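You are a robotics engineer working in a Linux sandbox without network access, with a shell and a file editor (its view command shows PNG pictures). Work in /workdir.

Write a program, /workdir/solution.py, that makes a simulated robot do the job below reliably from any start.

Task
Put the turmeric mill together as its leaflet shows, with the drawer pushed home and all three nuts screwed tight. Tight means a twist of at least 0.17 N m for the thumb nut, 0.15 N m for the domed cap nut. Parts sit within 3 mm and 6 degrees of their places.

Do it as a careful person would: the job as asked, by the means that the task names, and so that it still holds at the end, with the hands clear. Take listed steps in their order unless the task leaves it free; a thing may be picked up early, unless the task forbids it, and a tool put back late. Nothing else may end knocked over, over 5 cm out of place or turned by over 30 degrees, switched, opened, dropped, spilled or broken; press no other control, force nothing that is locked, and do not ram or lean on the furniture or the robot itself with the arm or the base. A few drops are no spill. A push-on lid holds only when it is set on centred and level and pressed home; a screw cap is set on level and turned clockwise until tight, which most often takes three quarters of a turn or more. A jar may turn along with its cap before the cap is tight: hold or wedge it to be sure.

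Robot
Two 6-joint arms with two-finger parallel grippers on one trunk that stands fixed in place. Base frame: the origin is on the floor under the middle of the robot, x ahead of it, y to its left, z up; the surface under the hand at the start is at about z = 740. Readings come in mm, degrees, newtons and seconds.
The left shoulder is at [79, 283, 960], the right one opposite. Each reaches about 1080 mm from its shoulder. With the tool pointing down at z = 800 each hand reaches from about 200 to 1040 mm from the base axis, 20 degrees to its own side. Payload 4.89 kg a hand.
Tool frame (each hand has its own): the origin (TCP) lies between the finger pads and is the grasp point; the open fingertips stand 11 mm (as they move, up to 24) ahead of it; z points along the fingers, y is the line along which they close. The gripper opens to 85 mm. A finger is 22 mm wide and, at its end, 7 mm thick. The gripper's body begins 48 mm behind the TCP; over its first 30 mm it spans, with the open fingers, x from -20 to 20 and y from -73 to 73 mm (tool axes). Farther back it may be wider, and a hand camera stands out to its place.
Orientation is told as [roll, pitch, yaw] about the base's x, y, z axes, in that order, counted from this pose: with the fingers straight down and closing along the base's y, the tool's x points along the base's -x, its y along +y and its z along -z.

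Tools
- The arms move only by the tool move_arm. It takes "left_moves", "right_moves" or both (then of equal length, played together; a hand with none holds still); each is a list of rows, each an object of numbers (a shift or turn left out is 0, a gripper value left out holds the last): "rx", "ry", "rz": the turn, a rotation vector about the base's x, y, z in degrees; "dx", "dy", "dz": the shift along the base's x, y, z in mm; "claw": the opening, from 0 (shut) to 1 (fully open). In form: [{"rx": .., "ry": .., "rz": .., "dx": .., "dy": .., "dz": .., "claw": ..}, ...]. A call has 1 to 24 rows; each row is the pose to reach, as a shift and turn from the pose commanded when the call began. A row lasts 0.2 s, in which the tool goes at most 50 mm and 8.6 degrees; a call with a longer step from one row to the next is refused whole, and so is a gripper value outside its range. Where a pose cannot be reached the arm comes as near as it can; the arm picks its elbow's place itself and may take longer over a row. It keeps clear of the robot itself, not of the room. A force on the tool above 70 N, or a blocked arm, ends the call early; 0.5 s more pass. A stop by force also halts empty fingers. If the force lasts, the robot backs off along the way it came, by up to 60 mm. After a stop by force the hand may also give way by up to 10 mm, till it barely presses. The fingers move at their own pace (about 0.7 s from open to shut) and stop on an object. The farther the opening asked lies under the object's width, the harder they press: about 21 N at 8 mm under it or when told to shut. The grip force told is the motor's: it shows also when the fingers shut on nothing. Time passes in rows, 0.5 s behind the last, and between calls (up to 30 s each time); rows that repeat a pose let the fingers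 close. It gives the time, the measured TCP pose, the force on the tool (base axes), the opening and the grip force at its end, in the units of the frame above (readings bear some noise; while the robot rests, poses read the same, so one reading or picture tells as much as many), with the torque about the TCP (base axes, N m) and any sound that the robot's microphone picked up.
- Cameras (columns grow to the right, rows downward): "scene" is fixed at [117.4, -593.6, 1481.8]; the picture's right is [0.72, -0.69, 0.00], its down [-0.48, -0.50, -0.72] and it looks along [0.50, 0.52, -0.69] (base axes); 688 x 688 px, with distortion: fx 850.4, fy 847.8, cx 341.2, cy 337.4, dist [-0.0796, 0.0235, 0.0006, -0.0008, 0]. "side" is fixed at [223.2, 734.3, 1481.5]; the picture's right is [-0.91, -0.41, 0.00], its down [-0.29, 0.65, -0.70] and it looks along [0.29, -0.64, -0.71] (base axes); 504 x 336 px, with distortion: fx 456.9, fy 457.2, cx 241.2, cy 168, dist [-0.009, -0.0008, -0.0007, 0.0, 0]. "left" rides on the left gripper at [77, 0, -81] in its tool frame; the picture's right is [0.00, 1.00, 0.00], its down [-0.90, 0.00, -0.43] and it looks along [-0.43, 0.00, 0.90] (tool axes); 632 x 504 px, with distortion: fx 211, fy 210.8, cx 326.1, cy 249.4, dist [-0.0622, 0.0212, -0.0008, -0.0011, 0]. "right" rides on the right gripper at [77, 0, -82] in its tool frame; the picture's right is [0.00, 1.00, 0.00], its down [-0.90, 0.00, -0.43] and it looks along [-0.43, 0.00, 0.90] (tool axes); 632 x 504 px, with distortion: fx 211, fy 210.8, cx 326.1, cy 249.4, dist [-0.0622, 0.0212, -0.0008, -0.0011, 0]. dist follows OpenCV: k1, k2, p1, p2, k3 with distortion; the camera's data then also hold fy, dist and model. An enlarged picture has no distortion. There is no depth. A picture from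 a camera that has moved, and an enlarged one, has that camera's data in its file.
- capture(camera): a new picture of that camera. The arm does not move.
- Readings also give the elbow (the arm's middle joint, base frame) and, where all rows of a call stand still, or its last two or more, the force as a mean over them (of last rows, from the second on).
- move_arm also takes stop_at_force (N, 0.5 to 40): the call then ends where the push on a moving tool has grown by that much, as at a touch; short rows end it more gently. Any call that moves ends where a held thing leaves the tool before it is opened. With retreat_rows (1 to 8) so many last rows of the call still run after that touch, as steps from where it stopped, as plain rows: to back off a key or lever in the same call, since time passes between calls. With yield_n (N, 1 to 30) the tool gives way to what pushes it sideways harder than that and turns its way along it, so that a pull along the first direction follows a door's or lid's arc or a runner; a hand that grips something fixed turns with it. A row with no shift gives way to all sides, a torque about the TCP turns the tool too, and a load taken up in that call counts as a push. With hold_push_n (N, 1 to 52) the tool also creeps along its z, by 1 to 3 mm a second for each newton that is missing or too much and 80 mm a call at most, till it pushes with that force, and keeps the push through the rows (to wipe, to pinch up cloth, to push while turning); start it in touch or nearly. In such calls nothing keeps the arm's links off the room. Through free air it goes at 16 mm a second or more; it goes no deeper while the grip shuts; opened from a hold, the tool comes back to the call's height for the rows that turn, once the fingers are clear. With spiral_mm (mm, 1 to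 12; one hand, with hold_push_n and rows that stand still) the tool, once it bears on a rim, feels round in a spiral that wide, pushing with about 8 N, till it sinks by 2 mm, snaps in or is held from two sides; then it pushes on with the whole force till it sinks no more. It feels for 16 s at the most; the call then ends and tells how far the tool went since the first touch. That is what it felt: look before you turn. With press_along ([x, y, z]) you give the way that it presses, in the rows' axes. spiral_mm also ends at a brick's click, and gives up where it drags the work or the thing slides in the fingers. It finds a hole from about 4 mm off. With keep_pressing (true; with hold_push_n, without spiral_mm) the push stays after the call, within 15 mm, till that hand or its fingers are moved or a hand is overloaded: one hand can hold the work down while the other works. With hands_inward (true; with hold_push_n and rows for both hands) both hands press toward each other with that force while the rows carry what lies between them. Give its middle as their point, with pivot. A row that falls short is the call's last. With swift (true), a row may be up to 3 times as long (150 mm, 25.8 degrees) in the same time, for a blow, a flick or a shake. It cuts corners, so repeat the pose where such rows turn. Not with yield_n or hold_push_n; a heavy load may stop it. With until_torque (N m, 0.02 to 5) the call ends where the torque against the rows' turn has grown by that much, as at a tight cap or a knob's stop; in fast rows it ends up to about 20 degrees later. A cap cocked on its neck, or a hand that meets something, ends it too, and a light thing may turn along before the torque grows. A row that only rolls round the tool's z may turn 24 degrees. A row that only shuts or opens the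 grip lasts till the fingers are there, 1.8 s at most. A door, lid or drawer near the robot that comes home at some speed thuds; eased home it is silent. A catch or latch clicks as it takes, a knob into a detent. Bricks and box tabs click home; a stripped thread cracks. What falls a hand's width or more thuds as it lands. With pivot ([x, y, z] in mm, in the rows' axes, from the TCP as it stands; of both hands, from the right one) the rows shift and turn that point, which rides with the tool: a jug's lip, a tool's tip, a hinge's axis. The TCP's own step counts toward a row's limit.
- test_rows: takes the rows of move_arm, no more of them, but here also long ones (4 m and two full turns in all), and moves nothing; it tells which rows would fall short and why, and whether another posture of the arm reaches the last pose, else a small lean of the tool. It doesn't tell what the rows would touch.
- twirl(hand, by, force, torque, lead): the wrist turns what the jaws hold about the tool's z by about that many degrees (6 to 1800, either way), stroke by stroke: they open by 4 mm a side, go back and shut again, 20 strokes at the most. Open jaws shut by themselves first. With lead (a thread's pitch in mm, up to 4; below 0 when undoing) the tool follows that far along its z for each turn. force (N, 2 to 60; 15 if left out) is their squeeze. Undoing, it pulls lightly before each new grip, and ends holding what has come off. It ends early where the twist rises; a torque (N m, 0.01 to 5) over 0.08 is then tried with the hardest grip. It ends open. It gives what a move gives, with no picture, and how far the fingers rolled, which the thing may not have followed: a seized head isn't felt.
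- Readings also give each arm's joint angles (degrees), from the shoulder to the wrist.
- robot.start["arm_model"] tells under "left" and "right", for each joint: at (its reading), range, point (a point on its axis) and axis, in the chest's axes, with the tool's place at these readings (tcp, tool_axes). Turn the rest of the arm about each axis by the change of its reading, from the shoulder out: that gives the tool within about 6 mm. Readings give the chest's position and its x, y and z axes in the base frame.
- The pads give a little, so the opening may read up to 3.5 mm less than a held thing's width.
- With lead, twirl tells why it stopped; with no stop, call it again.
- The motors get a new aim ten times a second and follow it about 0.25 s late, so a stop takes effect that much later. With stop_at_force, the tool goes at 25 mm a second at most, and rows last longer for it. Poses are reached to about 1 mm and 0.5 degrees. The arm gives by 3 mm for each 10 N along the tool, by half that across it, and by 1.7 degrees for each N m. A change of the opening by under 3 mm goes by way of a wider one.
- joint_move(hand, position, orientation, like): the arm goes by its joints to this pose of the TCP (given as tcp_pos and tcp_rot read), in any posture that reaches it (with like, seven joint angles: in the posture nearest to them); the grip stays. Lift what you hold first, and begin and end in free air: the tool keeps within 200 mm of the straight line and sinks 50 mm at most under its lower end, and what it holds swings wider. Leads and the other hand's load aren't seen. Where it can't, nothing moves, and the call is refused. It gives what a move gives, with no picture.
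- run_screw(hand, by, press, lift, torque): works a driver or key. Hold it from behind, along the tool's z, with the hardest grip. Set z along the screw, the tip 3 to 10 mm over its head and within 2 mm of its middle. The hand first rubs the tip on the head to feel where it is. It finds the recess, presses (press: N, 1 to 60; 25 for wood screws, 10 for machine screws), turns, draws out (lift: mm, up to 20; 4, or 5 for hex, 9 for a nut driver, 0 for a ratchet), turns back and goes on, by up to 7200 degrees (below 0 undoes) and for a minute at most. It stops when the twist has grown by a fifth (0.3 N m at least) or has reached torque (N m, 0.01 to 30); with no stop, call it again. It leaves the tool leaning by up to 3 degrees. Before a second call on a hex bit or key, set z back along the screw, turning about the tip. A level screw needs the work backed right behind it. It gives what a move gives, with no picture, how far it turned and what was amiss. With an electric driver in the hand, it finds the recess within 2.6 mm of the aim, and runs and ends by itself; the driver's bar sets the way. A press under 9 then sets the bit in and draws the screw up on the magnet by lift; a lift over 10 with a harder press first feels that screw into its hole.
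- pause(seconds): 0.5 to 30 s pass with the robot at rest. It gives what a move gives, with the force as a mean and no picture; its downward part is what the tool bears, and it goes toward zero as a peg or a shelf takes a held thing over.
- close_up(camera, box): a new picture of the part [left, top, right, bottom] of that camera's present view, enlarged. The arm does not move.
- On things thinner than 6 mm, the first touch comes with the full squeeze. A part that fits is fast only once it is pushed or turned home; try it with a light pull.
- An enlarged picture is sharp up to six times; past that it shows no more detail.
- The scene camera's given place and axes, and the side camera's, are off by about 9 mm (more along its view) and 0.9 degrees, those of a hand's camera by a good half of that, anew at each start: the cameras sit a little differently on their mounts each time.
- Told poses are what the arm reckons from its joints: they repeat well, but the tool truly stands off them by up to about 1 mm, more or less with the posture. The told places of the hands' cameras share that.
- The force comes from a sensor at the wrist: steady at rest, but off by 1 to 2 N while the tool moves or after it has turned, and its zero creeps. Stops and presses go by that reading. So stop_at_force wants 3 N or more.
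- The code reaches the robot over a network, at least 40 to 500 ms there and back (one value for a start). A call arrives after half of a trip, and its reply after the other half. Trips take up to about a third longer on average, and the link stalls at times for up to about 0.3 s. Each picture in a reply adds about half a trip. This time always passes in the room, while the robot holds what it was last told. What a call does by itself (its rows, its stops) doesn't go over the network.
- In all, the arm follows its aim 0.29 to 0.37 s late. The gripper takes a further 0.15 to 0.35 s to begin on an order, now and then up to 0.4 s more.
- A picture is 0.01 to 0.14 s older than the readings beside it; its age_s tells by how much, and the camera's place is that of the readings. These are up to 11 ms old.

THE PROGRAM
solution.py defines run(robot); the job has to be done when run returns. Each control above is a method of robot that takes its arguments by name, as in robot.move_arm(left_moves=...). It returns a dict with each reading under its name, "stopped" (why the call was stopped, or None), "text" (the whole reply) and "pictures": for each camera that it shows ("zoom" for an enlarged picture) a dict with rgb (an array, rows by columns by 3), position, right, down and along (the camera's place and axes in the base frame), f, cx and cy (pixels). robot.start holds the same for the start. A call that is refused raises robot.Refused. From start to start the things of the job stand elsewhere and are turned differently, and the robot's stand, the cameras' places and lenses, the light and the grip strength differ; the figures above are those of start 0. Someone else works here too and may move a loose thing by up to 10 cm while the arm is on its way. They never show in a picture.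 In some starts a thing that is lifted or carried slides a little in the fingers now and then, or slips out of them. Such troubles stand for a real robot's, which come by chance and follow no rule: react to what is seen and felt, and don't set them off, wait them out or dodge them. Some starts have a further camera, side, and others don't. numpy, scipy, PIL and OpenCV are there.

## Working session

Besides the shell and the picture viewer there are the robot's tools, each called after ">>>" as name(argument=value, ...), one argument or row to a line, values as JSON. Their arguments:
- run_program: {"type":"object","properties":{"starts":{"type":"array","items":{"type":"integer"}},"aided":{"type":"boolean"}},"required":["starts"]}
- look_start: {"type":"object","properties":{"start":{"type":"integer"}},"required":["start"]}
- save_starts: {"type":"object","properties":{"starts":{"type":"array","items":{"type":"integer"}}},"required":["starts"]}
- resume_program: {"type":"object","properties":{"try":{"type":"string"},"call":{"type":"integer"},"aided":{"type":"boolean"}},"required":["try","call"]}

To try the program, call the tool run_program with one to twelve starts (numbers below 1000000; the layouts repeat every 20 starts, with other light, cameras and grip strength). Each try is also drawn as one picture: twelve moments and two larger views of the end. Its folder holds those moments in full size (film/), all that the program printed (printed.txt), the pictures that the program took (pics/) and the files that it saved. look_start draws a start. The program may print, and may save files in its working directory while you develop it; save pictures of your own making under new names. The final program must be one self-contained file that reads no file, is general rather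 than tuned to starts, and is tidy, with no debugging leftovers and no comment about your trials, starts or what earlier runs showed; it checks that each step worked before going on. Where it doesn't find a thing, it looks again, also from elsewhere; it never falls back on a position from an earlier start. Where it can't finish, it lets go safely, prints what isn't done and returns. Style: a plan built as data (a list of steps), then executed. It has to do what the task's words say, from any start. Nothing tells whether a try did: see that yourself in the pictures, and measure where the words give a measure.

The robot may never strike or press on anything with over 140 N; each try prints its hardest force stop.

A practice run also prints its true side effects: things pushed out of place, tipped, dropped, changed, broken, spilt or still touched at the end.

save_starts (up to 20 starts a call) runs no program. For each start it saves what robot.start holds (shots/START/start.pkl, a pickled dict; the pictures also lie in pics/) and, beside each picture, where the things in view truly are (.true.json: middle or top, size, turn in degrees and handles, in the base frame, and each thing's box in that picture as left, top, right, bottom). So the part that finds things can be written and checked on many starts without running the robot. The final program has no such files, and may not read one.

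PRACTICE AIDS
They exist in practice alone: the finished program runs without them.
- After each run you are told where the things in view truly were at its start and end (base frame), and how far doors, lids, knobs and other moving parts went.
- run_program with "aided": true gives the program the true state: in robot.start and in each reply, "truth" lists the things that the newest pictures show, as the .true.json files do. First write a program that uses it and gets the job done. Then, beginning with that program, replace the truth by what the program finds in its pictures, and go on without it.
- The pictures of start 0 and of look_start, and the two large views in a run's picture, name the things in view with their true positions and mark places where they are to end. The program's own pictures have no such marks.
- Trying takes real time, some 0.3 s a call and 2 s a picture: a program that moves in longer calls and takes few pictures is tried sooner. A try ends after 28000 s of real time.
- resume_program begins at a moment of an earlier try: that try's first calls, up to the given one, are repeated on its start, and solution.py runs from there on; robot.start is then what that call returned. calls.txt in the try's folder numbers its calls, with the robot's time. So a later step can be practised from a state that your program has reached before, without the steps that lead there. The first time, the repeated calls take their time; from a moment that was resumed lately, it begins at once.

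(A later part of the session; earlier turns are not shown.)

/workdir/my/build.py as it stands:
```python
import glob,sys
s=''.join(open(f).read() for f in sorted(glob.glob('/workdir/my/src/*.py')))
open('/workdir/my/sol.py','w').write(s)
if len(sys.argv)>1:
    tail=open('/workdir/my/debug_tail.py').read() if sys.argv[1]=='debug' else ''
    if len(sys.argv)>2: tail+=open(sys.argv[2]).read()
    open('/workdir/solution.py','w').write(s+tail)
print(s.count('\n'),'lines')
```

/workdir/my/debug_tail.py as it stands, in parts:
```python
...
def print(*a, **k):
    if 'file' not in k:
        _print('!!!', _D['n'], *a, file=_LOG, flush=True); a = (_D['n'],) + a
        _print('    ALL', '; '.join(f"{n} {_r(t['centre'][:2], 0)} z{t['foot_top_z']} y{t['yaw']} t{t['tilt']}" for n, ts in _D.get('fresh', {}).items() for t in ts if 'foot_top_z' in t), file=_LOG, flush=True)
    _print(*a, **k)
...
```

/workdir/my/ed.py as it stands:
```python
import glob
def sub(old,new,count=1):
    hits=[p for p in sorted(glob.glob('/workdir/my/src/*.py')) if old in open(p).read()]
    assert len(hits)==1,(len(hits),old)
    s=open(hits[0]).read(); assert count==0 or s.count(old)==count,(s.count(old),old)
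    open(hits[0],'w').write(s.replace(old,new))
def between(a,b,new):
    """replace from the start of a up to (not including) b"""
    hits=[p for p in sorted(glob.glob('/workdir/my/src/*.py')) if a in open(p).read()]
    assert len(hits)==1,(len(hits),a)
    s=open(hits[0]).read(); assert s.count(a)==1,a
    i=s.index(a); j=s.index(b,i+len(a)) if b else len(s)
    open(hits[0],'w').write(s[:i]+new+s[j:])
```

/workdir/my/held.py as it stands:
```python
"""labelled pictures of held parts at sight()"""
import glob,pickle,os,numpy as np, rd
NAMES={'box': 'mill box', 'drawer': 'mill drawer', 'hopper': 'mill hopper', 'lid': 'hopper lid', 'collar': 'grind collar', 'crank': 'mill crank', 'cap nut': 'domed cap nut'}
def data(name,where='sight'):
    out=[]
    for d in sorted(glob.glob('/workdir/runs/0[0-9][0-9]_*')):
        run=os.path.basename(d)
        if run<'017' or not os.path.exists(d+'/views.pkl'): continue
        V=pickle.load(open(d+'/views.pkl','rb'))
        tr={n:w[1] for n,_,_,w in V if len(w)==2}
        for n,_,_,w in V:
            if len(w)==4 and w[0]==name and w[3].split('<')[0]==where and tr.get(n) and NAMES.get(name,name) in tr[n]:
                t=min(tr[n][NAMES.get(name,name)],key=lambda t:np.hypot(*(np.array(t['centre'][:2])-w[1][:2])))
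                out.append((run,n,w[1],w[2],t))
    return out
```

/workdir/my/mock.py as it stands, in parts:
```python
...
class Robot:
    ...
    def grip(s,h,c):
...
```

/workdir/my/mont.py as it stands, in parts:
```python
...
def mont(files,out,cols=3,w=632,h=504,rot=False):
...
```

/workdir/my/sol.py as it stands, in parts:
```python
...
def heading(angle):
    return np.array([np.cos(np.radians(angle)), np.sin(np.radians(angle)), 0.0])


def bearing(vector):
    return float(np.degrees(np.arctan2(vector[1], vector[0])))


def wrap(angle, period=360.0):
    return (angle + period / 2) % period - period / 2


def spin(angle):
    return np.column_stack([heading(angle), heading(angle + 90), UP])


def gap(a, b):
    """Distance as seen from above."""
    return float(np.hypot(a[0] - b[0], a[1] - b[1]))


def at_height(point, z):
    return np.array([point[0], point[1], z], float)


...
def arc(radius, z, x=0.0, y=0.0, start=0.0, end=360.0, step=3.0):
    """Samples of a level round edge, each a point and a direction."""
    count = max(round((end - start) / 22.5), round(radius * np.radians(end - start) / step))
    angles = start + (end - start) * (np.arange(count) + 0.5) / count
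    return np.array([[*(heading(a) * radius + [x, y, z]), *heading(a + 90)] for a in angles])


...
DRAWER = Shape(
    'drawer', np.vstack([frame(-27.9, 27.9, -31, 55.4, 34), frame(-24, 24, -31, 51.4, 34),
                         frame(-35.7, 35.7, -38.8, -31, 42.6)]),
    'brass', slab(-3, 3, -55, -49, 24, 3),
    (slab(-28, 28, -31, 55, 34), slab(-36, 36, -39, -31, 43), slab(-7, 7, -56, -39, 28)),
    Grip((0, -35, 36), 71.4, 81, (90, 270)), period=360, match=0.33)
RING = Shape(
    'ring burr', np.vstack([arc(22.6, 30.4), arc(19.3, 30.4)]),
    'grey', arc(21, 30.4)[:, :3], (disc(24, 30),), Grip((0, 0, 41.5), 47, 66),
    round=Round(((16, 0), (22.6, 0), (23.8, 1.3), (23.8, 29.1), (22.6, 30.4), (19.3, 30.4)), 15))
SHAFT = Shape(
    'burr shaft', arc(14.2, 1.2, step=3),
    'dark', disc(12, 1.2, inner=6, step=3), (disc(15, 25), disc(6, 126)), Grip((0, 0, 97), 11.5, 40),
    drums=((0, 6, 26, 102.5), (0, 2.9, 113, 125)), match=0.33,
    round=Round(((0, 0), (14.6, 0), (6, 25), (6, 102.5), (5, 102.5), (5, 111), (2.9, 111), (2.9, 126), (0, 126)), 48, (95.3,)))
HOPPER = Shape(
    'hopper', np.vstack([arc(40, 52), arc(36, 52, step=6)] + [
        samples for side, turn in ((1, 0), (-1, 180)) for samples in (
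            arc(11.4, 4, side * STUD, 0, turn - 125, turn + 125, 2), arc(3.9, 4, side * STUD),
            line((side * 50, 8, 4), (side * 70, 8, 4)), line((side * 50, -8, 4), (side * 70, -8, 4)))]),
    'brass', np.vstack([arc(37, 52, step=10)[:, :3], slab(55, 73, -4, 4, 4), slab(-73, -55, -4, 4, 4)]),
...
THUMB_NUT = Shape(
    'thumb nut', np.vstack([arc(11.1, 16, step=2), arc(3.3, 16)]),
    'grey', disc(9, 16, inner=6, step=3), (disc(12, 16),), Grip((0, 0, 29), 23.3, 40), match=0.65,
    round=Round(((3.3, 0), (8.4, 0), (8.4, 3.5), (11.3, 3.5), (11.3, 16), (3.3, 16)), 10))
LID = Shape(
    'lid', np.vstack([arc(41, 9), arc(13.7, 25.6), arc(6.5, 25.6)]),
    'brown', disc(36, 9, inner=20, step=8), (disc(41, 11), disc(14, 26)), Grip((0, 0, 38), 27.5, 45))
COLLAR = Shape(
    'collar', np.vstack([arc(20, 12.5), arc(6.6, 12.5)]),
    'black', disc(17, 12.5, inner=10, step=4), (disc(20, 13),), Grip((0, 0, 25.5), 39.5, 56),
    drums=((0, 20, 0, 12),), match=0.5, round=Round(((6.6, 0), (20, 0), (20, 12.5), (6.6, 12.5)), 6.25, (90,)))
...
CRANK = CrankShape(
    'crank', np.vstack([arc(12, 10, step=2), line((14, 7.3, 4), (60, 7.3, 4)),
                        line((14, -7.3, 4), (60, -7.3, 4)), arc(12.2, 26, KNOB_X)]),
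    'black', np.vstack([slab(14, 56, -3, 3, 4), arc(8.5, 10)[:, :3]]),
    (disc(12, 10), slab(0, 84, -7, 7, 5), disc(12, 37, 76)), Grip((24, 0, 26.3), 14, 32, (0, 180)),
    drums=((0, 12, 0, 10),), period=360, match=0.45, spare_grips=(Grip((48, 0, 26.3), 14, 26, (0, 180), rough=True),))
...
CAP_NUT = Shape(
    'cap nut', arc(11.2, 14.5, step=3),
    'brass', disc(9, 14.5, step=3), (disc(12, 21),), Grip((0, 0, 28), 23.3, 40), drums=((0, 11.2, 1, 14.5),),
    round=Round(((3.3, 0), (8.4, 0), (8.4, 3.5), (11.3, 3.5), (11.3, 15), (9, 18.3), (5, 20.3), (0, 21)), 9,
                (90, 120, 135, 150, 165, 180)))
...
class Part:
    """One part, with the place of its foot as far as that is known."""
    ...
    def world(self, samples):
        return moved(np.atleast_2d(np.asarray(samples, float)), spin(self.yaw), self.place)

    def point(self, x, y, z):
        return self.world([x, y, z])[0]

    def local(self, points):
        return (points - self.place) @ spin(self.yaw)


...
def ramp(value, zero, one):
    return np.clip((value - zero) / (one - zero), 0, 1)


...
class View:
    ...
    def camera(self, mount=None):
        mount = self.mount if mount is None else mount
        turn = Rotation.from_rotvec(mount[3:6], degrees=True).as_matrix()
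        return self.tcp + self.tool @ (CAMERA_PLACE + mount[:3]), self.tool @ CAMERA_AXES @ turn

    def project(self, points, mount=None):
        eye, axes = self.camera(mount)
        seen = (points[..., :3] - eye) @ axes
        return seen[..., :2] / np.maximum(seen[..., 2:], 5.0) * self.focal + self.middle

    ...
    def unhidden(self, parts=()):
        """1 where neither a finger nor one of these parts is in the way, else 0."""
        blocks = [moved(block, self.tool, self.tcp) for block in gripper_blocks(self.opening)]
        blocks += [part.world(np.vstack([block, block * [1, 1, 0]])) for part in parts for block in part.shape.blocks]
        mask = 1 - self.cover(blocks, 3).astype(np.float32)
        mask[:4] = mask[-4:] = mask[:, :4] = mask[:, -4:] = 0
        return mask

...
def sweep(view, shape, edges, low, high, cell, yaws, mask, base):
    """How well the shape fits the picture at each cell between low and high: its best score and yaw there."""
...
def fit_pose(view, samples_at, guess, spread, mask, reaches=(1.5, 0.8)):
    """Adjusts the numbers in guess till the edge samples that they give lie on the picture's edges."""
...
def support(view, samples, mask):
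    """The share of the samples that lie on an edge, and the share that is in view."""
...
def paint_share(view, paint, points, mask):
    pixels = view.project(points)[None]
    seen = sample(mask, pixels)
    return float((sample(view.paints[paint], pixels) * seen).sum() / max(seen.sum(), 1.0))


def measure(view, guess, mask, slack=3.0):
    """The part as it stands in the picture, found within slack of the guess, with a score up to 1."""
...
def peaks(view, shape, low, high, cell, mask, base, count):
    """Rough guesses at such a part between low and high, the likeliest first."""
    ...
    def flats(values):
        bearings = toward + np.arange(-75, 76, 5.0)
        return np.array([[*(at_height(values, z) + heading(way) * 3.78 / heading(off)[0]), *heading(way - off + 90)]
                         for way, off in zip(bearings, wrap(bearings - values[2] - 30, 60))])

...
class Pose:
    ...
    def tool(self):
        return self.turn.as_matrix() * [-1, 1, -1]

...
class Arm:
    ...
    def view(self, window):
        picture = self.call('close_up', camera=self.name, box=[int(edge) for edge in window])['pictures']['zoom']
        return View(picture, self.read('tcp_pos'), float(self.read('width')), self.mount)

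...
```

View /workdir/my/a.jpg

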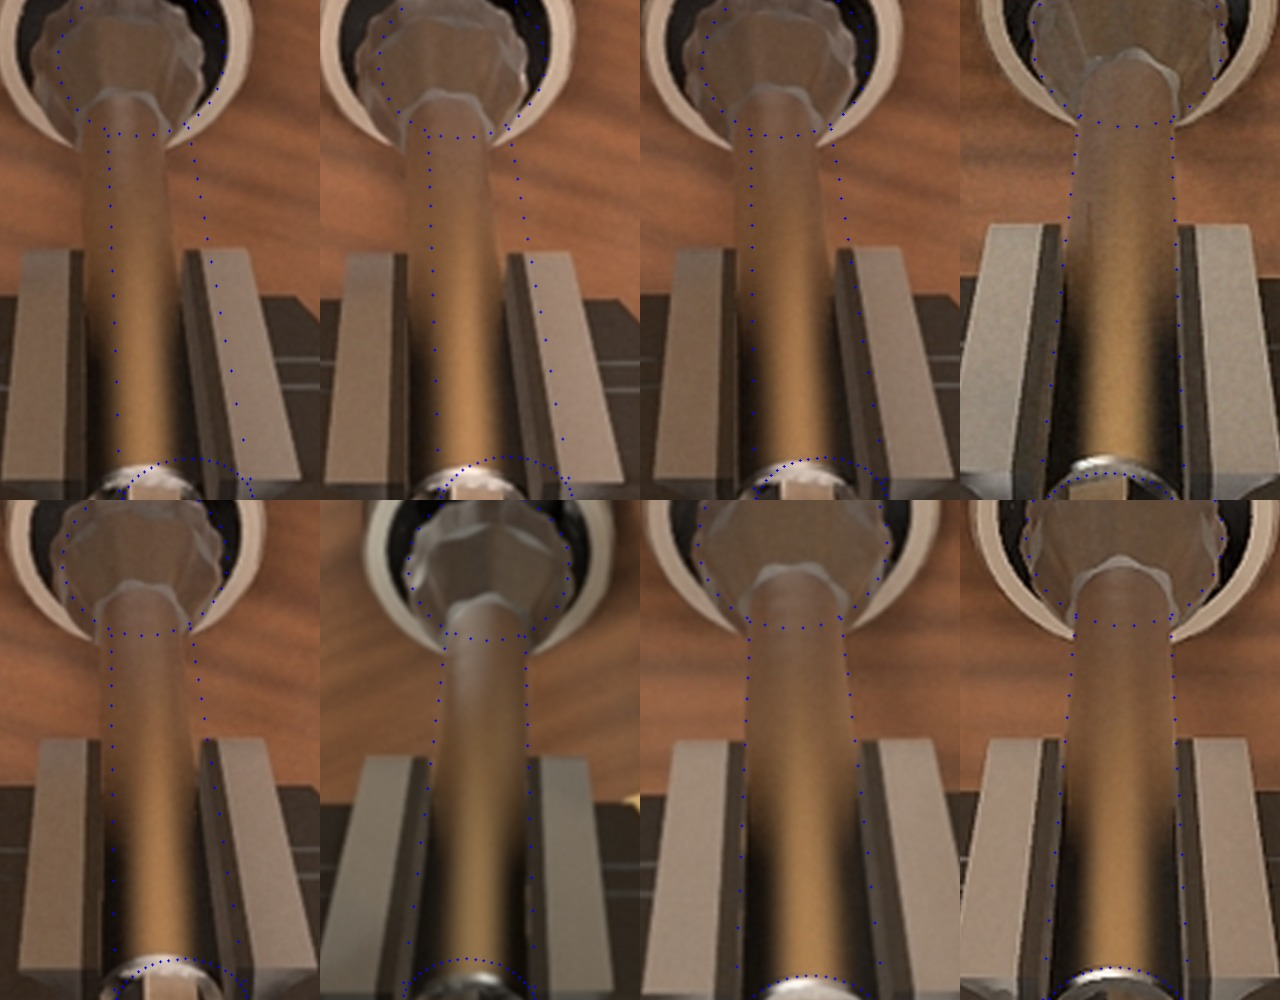

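```bash
cd /workdir/my; python3 - <<'EOF'
from ed import *
between("def measure(view, guess, mask, slack=3.0):","def peaks(", '''def measure(view, guess, mask, slack=3.0, hand=None):
    """The part as it stands in the picture, found within slack of the guess, with a score up to 1.

    A part in a hand with this yaw stays midway between the fingers, and square to them if they are on its flats.
    """
    shape, z, axes = guess.shape, guess.place[2], spin(hand or 0)[:2, :2]
    cell, turning = max(0.6, slack / 12), shape.period and (hand is None or len(shape.grip.turns) > 2)
    turns = np.arange(-1.5 * slack, 1.51 * slack, 1.5 * cell) / shape.radius if turning else np.zeros(1)
    outline, low = shape.outline(guess.local(view.camera()[0])), guess.place[:2] - slack
    scores, yaws = sweep(view, shape, outline, low, low + 2 * slack, cell, guess.yaw + np.degrees(turns), mask, z)
    shifts = (cell * np.indices(scores.shape)[::-1].reshape(2, -1).T - slack) @ axes
    best = np.argmax(scores.ravel() - (hand is not None) * (np.abs(shifts[:, 1]) > 0.5))

    def part_at(values):
        return Part(shape, at_height(guess.place[:2] + axes @ values[:2], z), values[2])

    part = part_at(fit_pose(view, lambda values: part_at(values).world(outline), [*shifts[best], yaws.flat[best]],
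                            [3, 3 if hand is None else 0.05, 3 if turning else 0.01], mask))
    edges, seen = support(view, part.world(outline), mask)
    paint, glare = (paint_share(view, kind, part.world(shape.painted), mask) for kind in (shape.paint, 'glare'))
    part.clarity = edges * ramp(seen, 0.2, 0.6)
    part.score = part.clarity * (0.2 + 0.8 * ramp(paint + glare / 2, 0.1, 0.7))
    return part


''')
EOF
grep -n "def between" -A8 ed.py; python3 build.py; cat > t23.py <<'EOF'
import held, rd
from sol import *
for sh in (DRAWER,RING,SHAFT,HOPPER,THUMB_NUT,LID,COLLAR,CRANK,CAP_NUT):
    R=[]
    for run,n,p,g,t in held.data(sh.name):
        v=rd.view(run,n); hand=bearing(-v.tool[:,0]) if abs(v.tool[2,0])<.9 else 0
        c=np.array(t['centre'][:2])-(38.5*heading(t['yaw'])[:2] if sh is CRANK else 0)
        row=[t['tilt'],p[2]-t['foot_top_z'][0],*((p[:2]-c)@spin(hand)[:2,:2])]
        for h in (None,hand):
            s=measure(v,Part(sh,p,g),v.unhidden(),2.4,h)
            row+=[*((s.place[:2]-c)@spin(hand)[:2,:2]),wrap(s.yaw-t['yaw']-45*(sh is HOPPER),sh.period) if sh.period else 0,s.clarity,gap(s.place,p)]
        R.append(row)
    R=np.array(R); good=(R[:,0]<1)&(abs(R[:,1])<1.8)&(abs(R[:,2])<2)
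    rms=lambda a:np.sqrt((a**2).mean(0)).round(2)
    print(sh.name,good.sum(),'prior',rms(R[good,2:4]),'old',rms(R[good,4:7]),'new',rms(R[good,9:12]),'minclar',R[good,7].min().round(2),R[good,12].min().round(2),'false',((R[good,7]<.35)|(R[good,8]>1.6)).sum(),((R[good,12]<.35)|(R[good,13]>1.6)).sum())
    for r in R[~good]: print('    tilt %d dz %.1f dx %.1f | old cl %.2f gap %.1f | new cl %.2f gap %.1f err %.1f'%(r[0],r[1],r[2],r[7],r[8],r[12],r[13],r[9]))
EOF
python3 t23.py
```

```text
7:def between(a,b,new):
8-    """replace from the start of a up to (not including) b"""
9-    hits=[p for p in sorted(glob.glob('/workdir/my/src/*.py')) if a in open(p).read()]
10-    assert len(hits)==1,(len(hits),a)
11-    s=open(hits[0]).read(); assert s.count(a)==1,a
12-    i=s.index(a); j=s.index(b,i+len(a)) if b else len(s)
13-    open(hits[0],'w').write(s[:i]+new+s[j:])
1978 lines
drawer 46 prior [0.71 0.64] old [0.6  0.52 0.33] new [0.63 0.62 0.57] minclar 0.57 0.46 false 1 0
    tilt 4 dz 6.3 dx -1.2 | old cl 0.38 gap 2.3 | new cl 0.22 gap 2.8 err 1.6
    tilt 4 dz 6.7 dx -0.7 | old cl 0.44 gap 1.5 | new cl 0.50 gap 1.5 err -2.1
    tilt 4 dz 6.2 dx 0.2 | old cl 0.34 gap 2.1 | new cl 0.49 gap 1.3 err -1.1
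    tilt 0 dz 0.7 dx 4.2 | old cl 0.54 gap 2.8 | new cl 0.45 gap 2.0 err 6.2
    tilt 0 dz 0.6 dx 4.5 | old cl 0.46 gap 0.2 | new cl 0.55 gap 2.7 err 1.8
    tilt 0 dz -1.0 dx 4.7 | old cl 0.45 gap 0.7 | new cl 0.45 gap 0.4 err 4.3
    tilt 2 dz 4.3 dx -0.6 | old cl 0.56 gap 1.5 | new cl 0.56 gap 1.3 err -1.9
    tilt 0 dz 0.2 dx 4.4 | old cl 0.49 gap 2.9 | new cl 0.49 gap 2.9 err 1.6
    tilt 1 dz -1.1 dx 0.9 | old cl 0.92 gap 1.0 | new cl 0.73 gap 0.8 err 0.3
    tilt 7 dz 3.3 dx -1.4 | old cl 0.61 gap 2.0 | new cl 0.63 gap 1.0 err -2.3
    tilt 0 dz -0.0 dx 5.0 | old cl 0.69 gap 2.8 | new cl 0.36 gap 0.4 err 4.6
    tilt 0 dz -0.2 dx 4.6 | old cl 0.35 gap 0.2 | new cl 0.36 gap 0.1 err 4.4
    tilt 0 dz 2.0 dx 0.4 | old cl 0.61 gap 1.3 | new cl 0.63 gap 1.2 err -0.8
    tilt 1 dz 1.5 dx -0.7 | old cl 0.85 gap 0.5 | new cl 0.83 gap 0.2 err -0.5
ring burr 45 prior [0.53 0.49] old [0.68 0.49 0.  ] new [0.68 0.48 0.  ] minclar 0.8 0.8 false 0 0
    tilt 1 dz 0.9 dx 0.6 | old cl 0.85 gap 0.1 | new cl 0.85 gap 0.0 err 0.6
    tilt 0 dz 4.6 dx -0.1 | old cl 0.54 gap 3.3 | new cl 0.41 gap 2.3 err -2.4
    tilt 0 dz 6.7 dx -0.9 | old cl 0.51 gap 2.9 | new cl 0.51 gap 2.8 err -3.7
burr shaft 48 prior [0.65 0.54] old [0.66 1.   0.  ] new [0.65 0.56 0.  ] minclar 0.41 0.51 false 5 1
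    tilt 1 dz -0.3 dx 0.2 | old cl 0.64 gap 0.3 | new cl 0.64 gap 0.5 err 0.3
    tilt 0 dz 3.2 dx -0.4 | old cl 0.68 gap 0.9 | new cl 0.69 gap 0.9 err -1.3
    tilt 1 dz 0.1 dx -0.4 | old cl 0.66 gap 0.2 | new cl 0.65 gap 0.1 err -0.6
hopper 44 prior [0.52 0.49] old [0.53 0.53 0.33] new [0.54 0.53 0.37] minclar 0.69 0.71 false 0 0
    tilt 3 dz 5.1 dx -1.1 | old cl 0.59 gap 1.7 | new cl 0.54 gap 2.5 err 1.5
    tilt 1 dz 2.9 dx -1.3 | old cl 0.68 gap 2.2 | new cl 0.70 gap 2.3 err 0.9
    tilt 3 dz 4.6 dx 0.2 | old cl 0.60 gap 0.8 | new cl 0.60 gap 0.8 err -0.6
    tilt 2 dz 4.0 dx -2.5 | old cl 0.64 gap 2.2 | new cl 0.55 gap 1.7 err -0.8
    tilt 0 dz 2.1 dx -0.2 | old cl 0.80 gap 0.7 | new cl 0.71 gap 0.2 err -0.0
    tilt 2 dz 7.5 dx -1.8 | old cl 0.77 gap 3.3 | new cl 0.76 gap 3.5 err 1.6
thumb nut 66 prior [0.53 0.49] old [0.51 0.52 0.  ] new [0.51 0.5  0.  ] minclar 0.91 0.91 false 0 0
    tilt 1 dz 0.8 dx 0.3 | old cl 1.00 gap 0.5 | new cl 1.00 gap 0.4 err -0.2
    tilt 1 dz 0.4 dx 1.1 | old cl 0.95 gap 0.1 | new cl 0.95 gap 0.1 err 1.1
    tilt 1 dz 0.5 dx -0.7 | old cl 0.94 gap 0.3 | new cl 0.95 gap 0.3 err -0.9
    tilt 1 dz 0.5 dx 0.1 | old cl 0.90 gap 0.5 | new cl 0.90 gap 0.5 err -0.4
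    tilt 1 dz -0.5 dx -0.5 | old cl 0.89 gap 0.2 | new cl 0.90 gap 0.1 err -0.4
    tilt 1 dz 0.2 dx 0.7 | old cl 0.96 gap 0.3 | new cl 0.96 gap 0.3 err 0.3
    tilt 1 dz 0.7 dx 0.0 | old cl 1.00 gap 0.1 | new cl 1.00 gap 0.0 err 0.1
    tilt 1 dz 1.3 dx 0.3 | old cl 0.92 gap 0.2 | new cl 0.91 gap 0.2 err 0.1
    tilt 1 dz 1.2 dx -0.7 | old cl 1.00 gap 0.3 | new cl 1.00 gap 0.3 err -1.0
    tilt 1 dz 0.6 dx 0.7 | old cl 1.00 gap 0.3 | new cl 1.00 gap 0.3 err 0.4
    tilt 1 dz 0.8 dx -0.6 | old cl 0.96 gap 0.4 | new cl 0.95 gap 0.4 err -0.2
    tilt 1 dz 0.2 dx -0.0 | old cl 0.93 gap 0.6 | new cl 0.93 gap 0.6 err 0.5
    tilt 1 dz 0.1 dx -0.1 | old cl 0.90 gap 0.0 | new cl 0.90 gap 0.0 err -0.1
    tilt 1 dz 1.2 dx -0.1 | old cl 0.97 gap 0.1 | new cl 0.97 gap 0.1 err -0.2
    tilt 1 dz -0.1 dx 0.3 | old cl 0.96 gap 0.5 | new cl 0.96 gap 0.5 err -0.2
    tilt 1 dz 0.2 dx 0.4 | old cl 0.96 gap 0.3 | new cl 0.96 gap 0.2 err 0.6
    tilt 1 dz -0.1 dx -0.5 | old cl 0.97 gap 0.2 | new cl 0.97 gap 0.1 err -0.4
    tilt 1 dz 0.4 dx -1.0 | old cl 1.00 gap 0.3 | new cl 1.00 gap 0.3 err -1.3
    tilt 1 dz 0.4 dx -0.3 | old cl 0.95 gap 0.3 | new cl 0.95 gap 0.3 err -0.6
    tilt 1 dz 1.0 dx 0.3 | old cl 1.00 gap 0.5 | new cl 1.00 gap 0.5 err -0.1
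    tilt 1 dz -0.1 dx 0.4 | old cl 0.93 gap 0.2 | new cl 0.93 gap 0.2 err 0.2
    tilt 1 dz 1.4 dx -0.9 | old cl 0.96 gap 0.2 | new cl 0.96 gap 0.2 err -1.0
    tilt 1 dz 0.8 dx 0.1 | old cl 0.93 gap 0.6 | new cl 0.93 gap 0.5 err -0.4
lid 41 prior [0.67 0.44] old [0.62 0.43 0.  ] new [0.62 0.44 0.  ] minclar 0.87 0.87 false 0 0
    tilt 1 dz 0.8 dx 0.2 | old cl 0.96 gap 0.4 | new cl 0.96 gap 0.4 err -0.2
    tilt 1 dz 0.2 dx -0.3 | old cl 0.95 gap 0.7 | new cl 0.96 gap 0.8 err -1.1
    tilt 1 dz 1.0 dx 1.6 | old cl 0.94 gap 1.1 | new cl 0.94 gap 1.1 err 0.5
collar 42 prior [0.4  0.36] old [0.41 0.36 0.  ] new [0.41 0.36 0.  ] minclar 0.85 0.85 false 0 0
    tilt 1 dz 0.6 dx 0.0 | old cl 0.90 gap 0.4 | new cl 0.92 gap 0.4 err -0.4
    tilt 0 dz -3.7 dx 0.2 | old cl 0.76 gap 2.8 | new cl 0.75 gap 2.9 err 3.1
    tilt 1 dz -0.2 dx -0.4 | old cl 0.95 gap 0.1 | new cl 0.95 gap 0.3 err -0.5
    tilt 1 dz 5.7 dx -0.0 | old cl 0.66 gap 2.3 | new cl 0.66 gap 2.3 err -2.3
crank 35 prior [0.52 0.42] old [0.47 0.43 1.45] new [0.47 0.42 0.3 ] minclar 0.64 0.65 false 0 0
    tilt 1 dz 0.6 dx 0.4 | old cl 0.68 gap 0.5 | new cl 0.66 gap 0.4 err 0.8
    tilt 1 dz 1.7 dx 0.2 | old cl 0.68 gap 0.2 | new cl 0.67 gap 0.2 err 0.4
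    tilt 4 dz 6.2 dx -0.9 | old cl 0.72 gap 0.5 | new cl 0.69 gap 0.6 err -0.3
    tilt 0 dz 1.9 dx 0.2 | old cl 0.72 gap 0.5 | new cl 0.73 gap 0.5 err -0.3
    tilt 1 dz 1.0 dx 1.2 | old cl 0.72 gap 0.3 | new cl 0.71 gap 0.2 err 1.0
    tilt 1 dz 0.7 dx -0.8 | old cl 0.83 gap 0.3 | new cl 0.81 gap 0.2 err -0.6
    tilt 2 dz 2.3 dx 0.0 | old cl 0.66 gap 0.3 | new cl 0.65 gap 0.2 err 0.2
    tilt 3 dz 4.7 dx -0.6 | old cl 0.65 gap 0.7 | new cl 0.60 gap 0.8 err 0.2
cap nut 31 prior [0.97 0.38] old [1.35 0.37 0.  ] new [1.3  0.49 0.  ] minclar 0.76 0.76 false 2 1
    tilt 1 dz 0.6 dx 0.8 | old cl 0.97 gap 0.3 | new cl 0.97 gap 0.3 err 1.1
    tilt 1 dz 0.5 dx 0.3 | old cl 0.89 gap 0.3 | new cl 0.85 gap 0.5 err 0.6
    tilt 1 dz 0.1 dx -0.4 | old cl 0.98 gap 1.7 | new cl 0.98 gap 1.7 err 1.3
    tilt 1 dz 0.0 dx 0.8 | old cl 0.95 gap 0.6 | new cl 0.95 gap 0.6 err 1.4
    tilt 180 dz 0.3 dx 1.5 | old cl 1.00 gap 0.3 | new cl 0.99 gap 0.4 err 1.8
    tilt 179 dz 0.0 dx 0.4 | old cl 1.00 gap 0.6 | new cl 0.99 gap 0.7 err 1.1
    tilt 179 dz -0.1 dx 0.7 | old cl 1.00 gap 0.3 | new cl 1.00 gap 0.5 err 1.1
    tilt 158 dz 4.2 dx 0.6 | old cl 0.74 gap 1.7 | new cl 0.74 gap 1.7 err 2.3
    tilt 157 dz 3.3 dx -2.1 | old cl 0.40 gap 2.7 | new cl 0.57 gap 2.5 err -4.6
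    tilt 179 dz -0.2 dx 0.9 | old cl 0.98 gap 1.3 | new cl 0.98 gap 1.3 err 2.2
    tilt 179 dz -0.5 dx 1.4 | old cl 0.99 gap 1.3 | new cl 0.97 gap 1.4 err 2.7
    tilt 1 dz 0.1 dx 0.2 | old cl 0.83 gap 0.4 | new cl 0.83 gap 0.4 err 0.6
    tilt 1 dz 0.3 dx 0.7 | old cl 0.80 gap 0.5 | new cl 0.80 gap 0.6 err 1.1
    tilt 1 dz 0.7 dx 0.8 | old cl 0.73 gap 1.8 | new cl 0.70 gap 0.9 err 1.7
    tilt 1 dz -0.1 dx 1.3 | old cl 0.79 gap 0.3 | new cl 0.75 gap 0.1 err 1.3
    tilt 1 dz -1.0 dx 0.5 | old cl 1.00 gap 0.5 | new cl 0.99 gap 0.6 err 0.9
    tilt 0 dz -0.1 dx 2.6 | old cl 0.97 gap 0.4 | new cl 0.97 gap 0.5 err 2.2
    tilt 1 dz -0.5 dx 0.5 | old cl 0.98 gap 0.4 | new cl 0.97 gap 0.6 err 0.9
    tilt 1 dz -0.0 dx 0.1 | old cl 0.87 gap 0.3 | new cl 0.83 gap 0.4 err 0.2
    tilt 1 dz -0.1 dx 0.1 | old cl 0.76 gap 0.5 | new cl 0.76 gap 0.5 err 0.4
    tilt 1 dz -0.5 dx 0.2 | old cl 0.81 gap 0.1 | new cl 0.81 gap 0.1 err 0.2
    tilt 1 dz -0.2 dx 0.9 | old cl 0.78 gap 1.7 | new cl 0.89 gap 1.0 err 1.8
    tilt 1 dz 0.5 dx 0.5 | old cl 0.83 gap 0.3 | new cl 0.83 gap 0.3 err 0.8
```

```bash
cd /workdir/my; cat > t24.py <<'EOF'
import held, rd, sys
from sol import *; from mont import mont
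class RoundShape(Shape):
    def outline(self, eye): return self.round.outline(eye, 0)
import dataclasses
kw={f.name:getattr(CAP_NUT,f.name) for f in dataclasses.fields(CAP_NUT)}
V={'old':CAP_NUT,'round':RoundShape(**kw),
 'z15.5':replace(CAP_NUT,edges=arc(11.2,15.5),drums=((0,11.2,1,15.5),)),
 'z16':replace(CAP_NUT,edges=arc(11.2,16),drums=((0,11.2,3.5,16),)),
 'r11.6':replace(CAP_NUT,edges=arc(11.6,15.5),drums=((0,11.6,3.5,15.5),)),
}
ims=[]
for where in ('sight','pick'):
    D=[d for d in held.data('cap nut',where) if d[4]['tilt']<2 and gap(d[2],d[4]['centre'])<8]
    W=[rd.view(d[0],d[1]) for d in D]
    for k,sh in V.items():
        R=[]
        for (run,n,p,g,t),v in zip(D,W):
            hand=bearing(-v.tool[:,0]); c=np.array(t['centre'][:2])
            s=measure(v,Part(sh,p,g),v.unhidden(),*((2.4,hand) if where=='sight' else (8,)))
            R.append([*((s.place[:2]-c)@spin(hand)[:2,:2]),s.clarity])
            if k in('old','round') and len(R) in(3,20):
                im=cv2.resize(v.rgb[:,:,::-1],None,fx=3,fy=3,interpolation=cv2.INTER_CUBIC)
                for a,b in v.project(s.world(sh.outline(s.local(v.camera()[0])))): cv2.circle(im,(int(3*a+1),int(3*b+1)),1,(255,0,0),-1)
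                ims.append(cv2.getRectSubPix(im,(320,360),tuple(map(float,3*v.project(s.point(0,0,10))))))
        R=np.array(R); print(where,k,len(R),R.mean(0).round(2),R.std(0).round(2),R[:,2].min().round(2))
mont(ims,'a.jpg',4,320,360)
EOF
python3 t24.py
```

```text
sight old 47 [ 1.15 -0.09  0.88] [0.51 0.45 0.08] 0.7
sight round 47 [ 0.19 -0.07  0.87] [0.61 0.45 0.09] 0.67
sight z15.5 47 [ 0.38 -0.04  0.75] [0.5  0.38 0.09] 0.59
sight z16 47 [ 0.1  -0.01  0.86] [0.49 0.41 0.11] 0.62
sight r11.6 47 [ 0.83 -0.03  0.66] [0.59 0.47 0.07] 0.49
pick old 83 [0.76 0.13 0.87] [0.62 0.51 0.06] 0.66
pick round 83 [0.29 0.08 0.94] [0.47 0.48 0.05] 0.73
pick z15.5 83 [0.27 0.11 0.84] [0.7  0.49 0.08] 0.52
pick z16 83 [-0.03  0.1   0.86] [0.72 0.49 0.09] 0.5
pick r11.6 83 [-0.3   0.07  0.73] [0.87 0.55 0.08] 0.55
```

View /workdir/my/a.jpg

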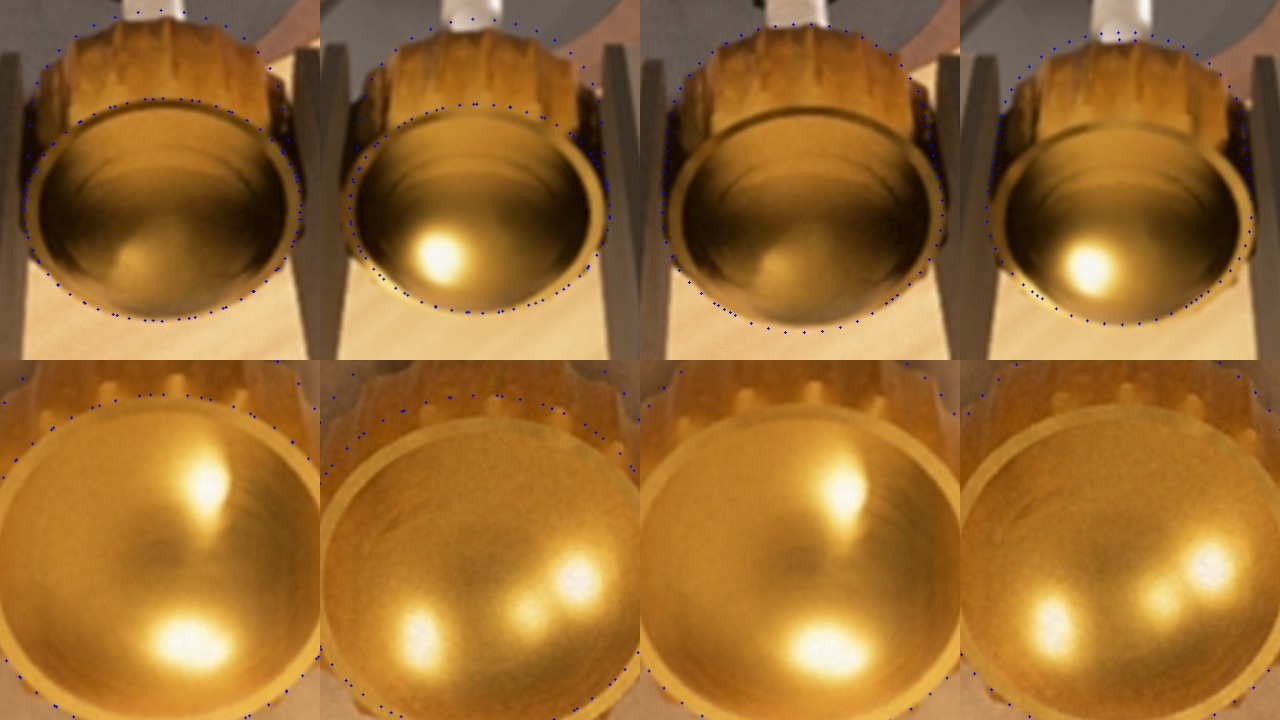

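```bash
cd /workdir/my; cat > t24.py <<'EOF'
import held, rd, sys
from sol import *
DD={w:[d for d in held.data('cap nut',w) if d[4]['tilt']<2 and gap(d[2],d[4]['centre'])<8] for w in ('sight','pick')}
WW={w:[rd.view(d[0],d[1]) for d in DD[w]] for w in DD}
for r,z,b in [(10.6,16,3),(10.8,16,3),(11,16,3),(10.8,15.7,3),(10.8,16,2),(10.8,16,3.9),(10.8,16,5),(10.6,16.3,3)]:
    sh=replace(CAP_NUT,edges=arc(r,z),drums=((0,r,b,z),)); out=[]
    for where in DD:
        R=[]
        for (run,n,p,g,t),v in zip(DD[where],WW[where]):
            hand=bearing(-v.tool[:,0]); c=np.array(t['centre'][:2])
            s=measure(v,Part(sh,p,g),v.unhidden(),*((2.4,hand) if where=='sight' else (8,)))
            R.append([*((s.place[:2]-c)@spin(hand)[:2,:2]),s.clarity])
        R=np.array(R); out+=[where,R.mean(0).round(2),R.std(0)[:2].round(2),R[:,2].min().round(2)]
    print(r,z,b,*out)
EOF
python3 t24.py
```

```text
10.6 16 3 sight [-0.09 -0.01  0.93] [0.66 0.42] 0.81 pick [ 0.07 -0.04  0.87] [0.6  0.69] 0.71
10.8 16 3 sight [-0.1  -0.09  0.92] [0.57 0.43] 0.8 pick [ 0.12 -0.    0.89] [0.53 0.64] 0.73
11 16 3 sight [-0.06 -0.07  0.89] [0.52 0.42] 0.72 pick [0.08 0.08 0.88] [0.5 0.5] 0.71
10.8 15.7 3 sight [ 0.11 -0.06  0.93] [0.57 0.45] 0.82 pick [ 0.22 -0.    0.89] [0.52 0.64] 0.75
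10.8 16 2 sight [ 0.03 -0.05  0.88] [0.63 0.39] 0.74 pick [ 0.2  -0.02  0.9 ] [0.53 0.62] 0.75
10.8 16 3.9 sight [-0.21 -0.12  0.93] [0.54 0.4 ] 0.82 pick [0.07 0.01 0.89] [0.54 0.63] 0.72
10.8 16 5 sight [-0.21 -0.09  0.91] [0.61 0.42] 0.75 pick [ 0.15 -0.08  0.9 ] [0.53 0.67] 0.73
10.6 16.3 3 sight [-0.2  -0.06  0.92] [0.7  0.46] 0.73 pick [-0.03 -0.07  0.88] [0.57 0.65] 0.7
```

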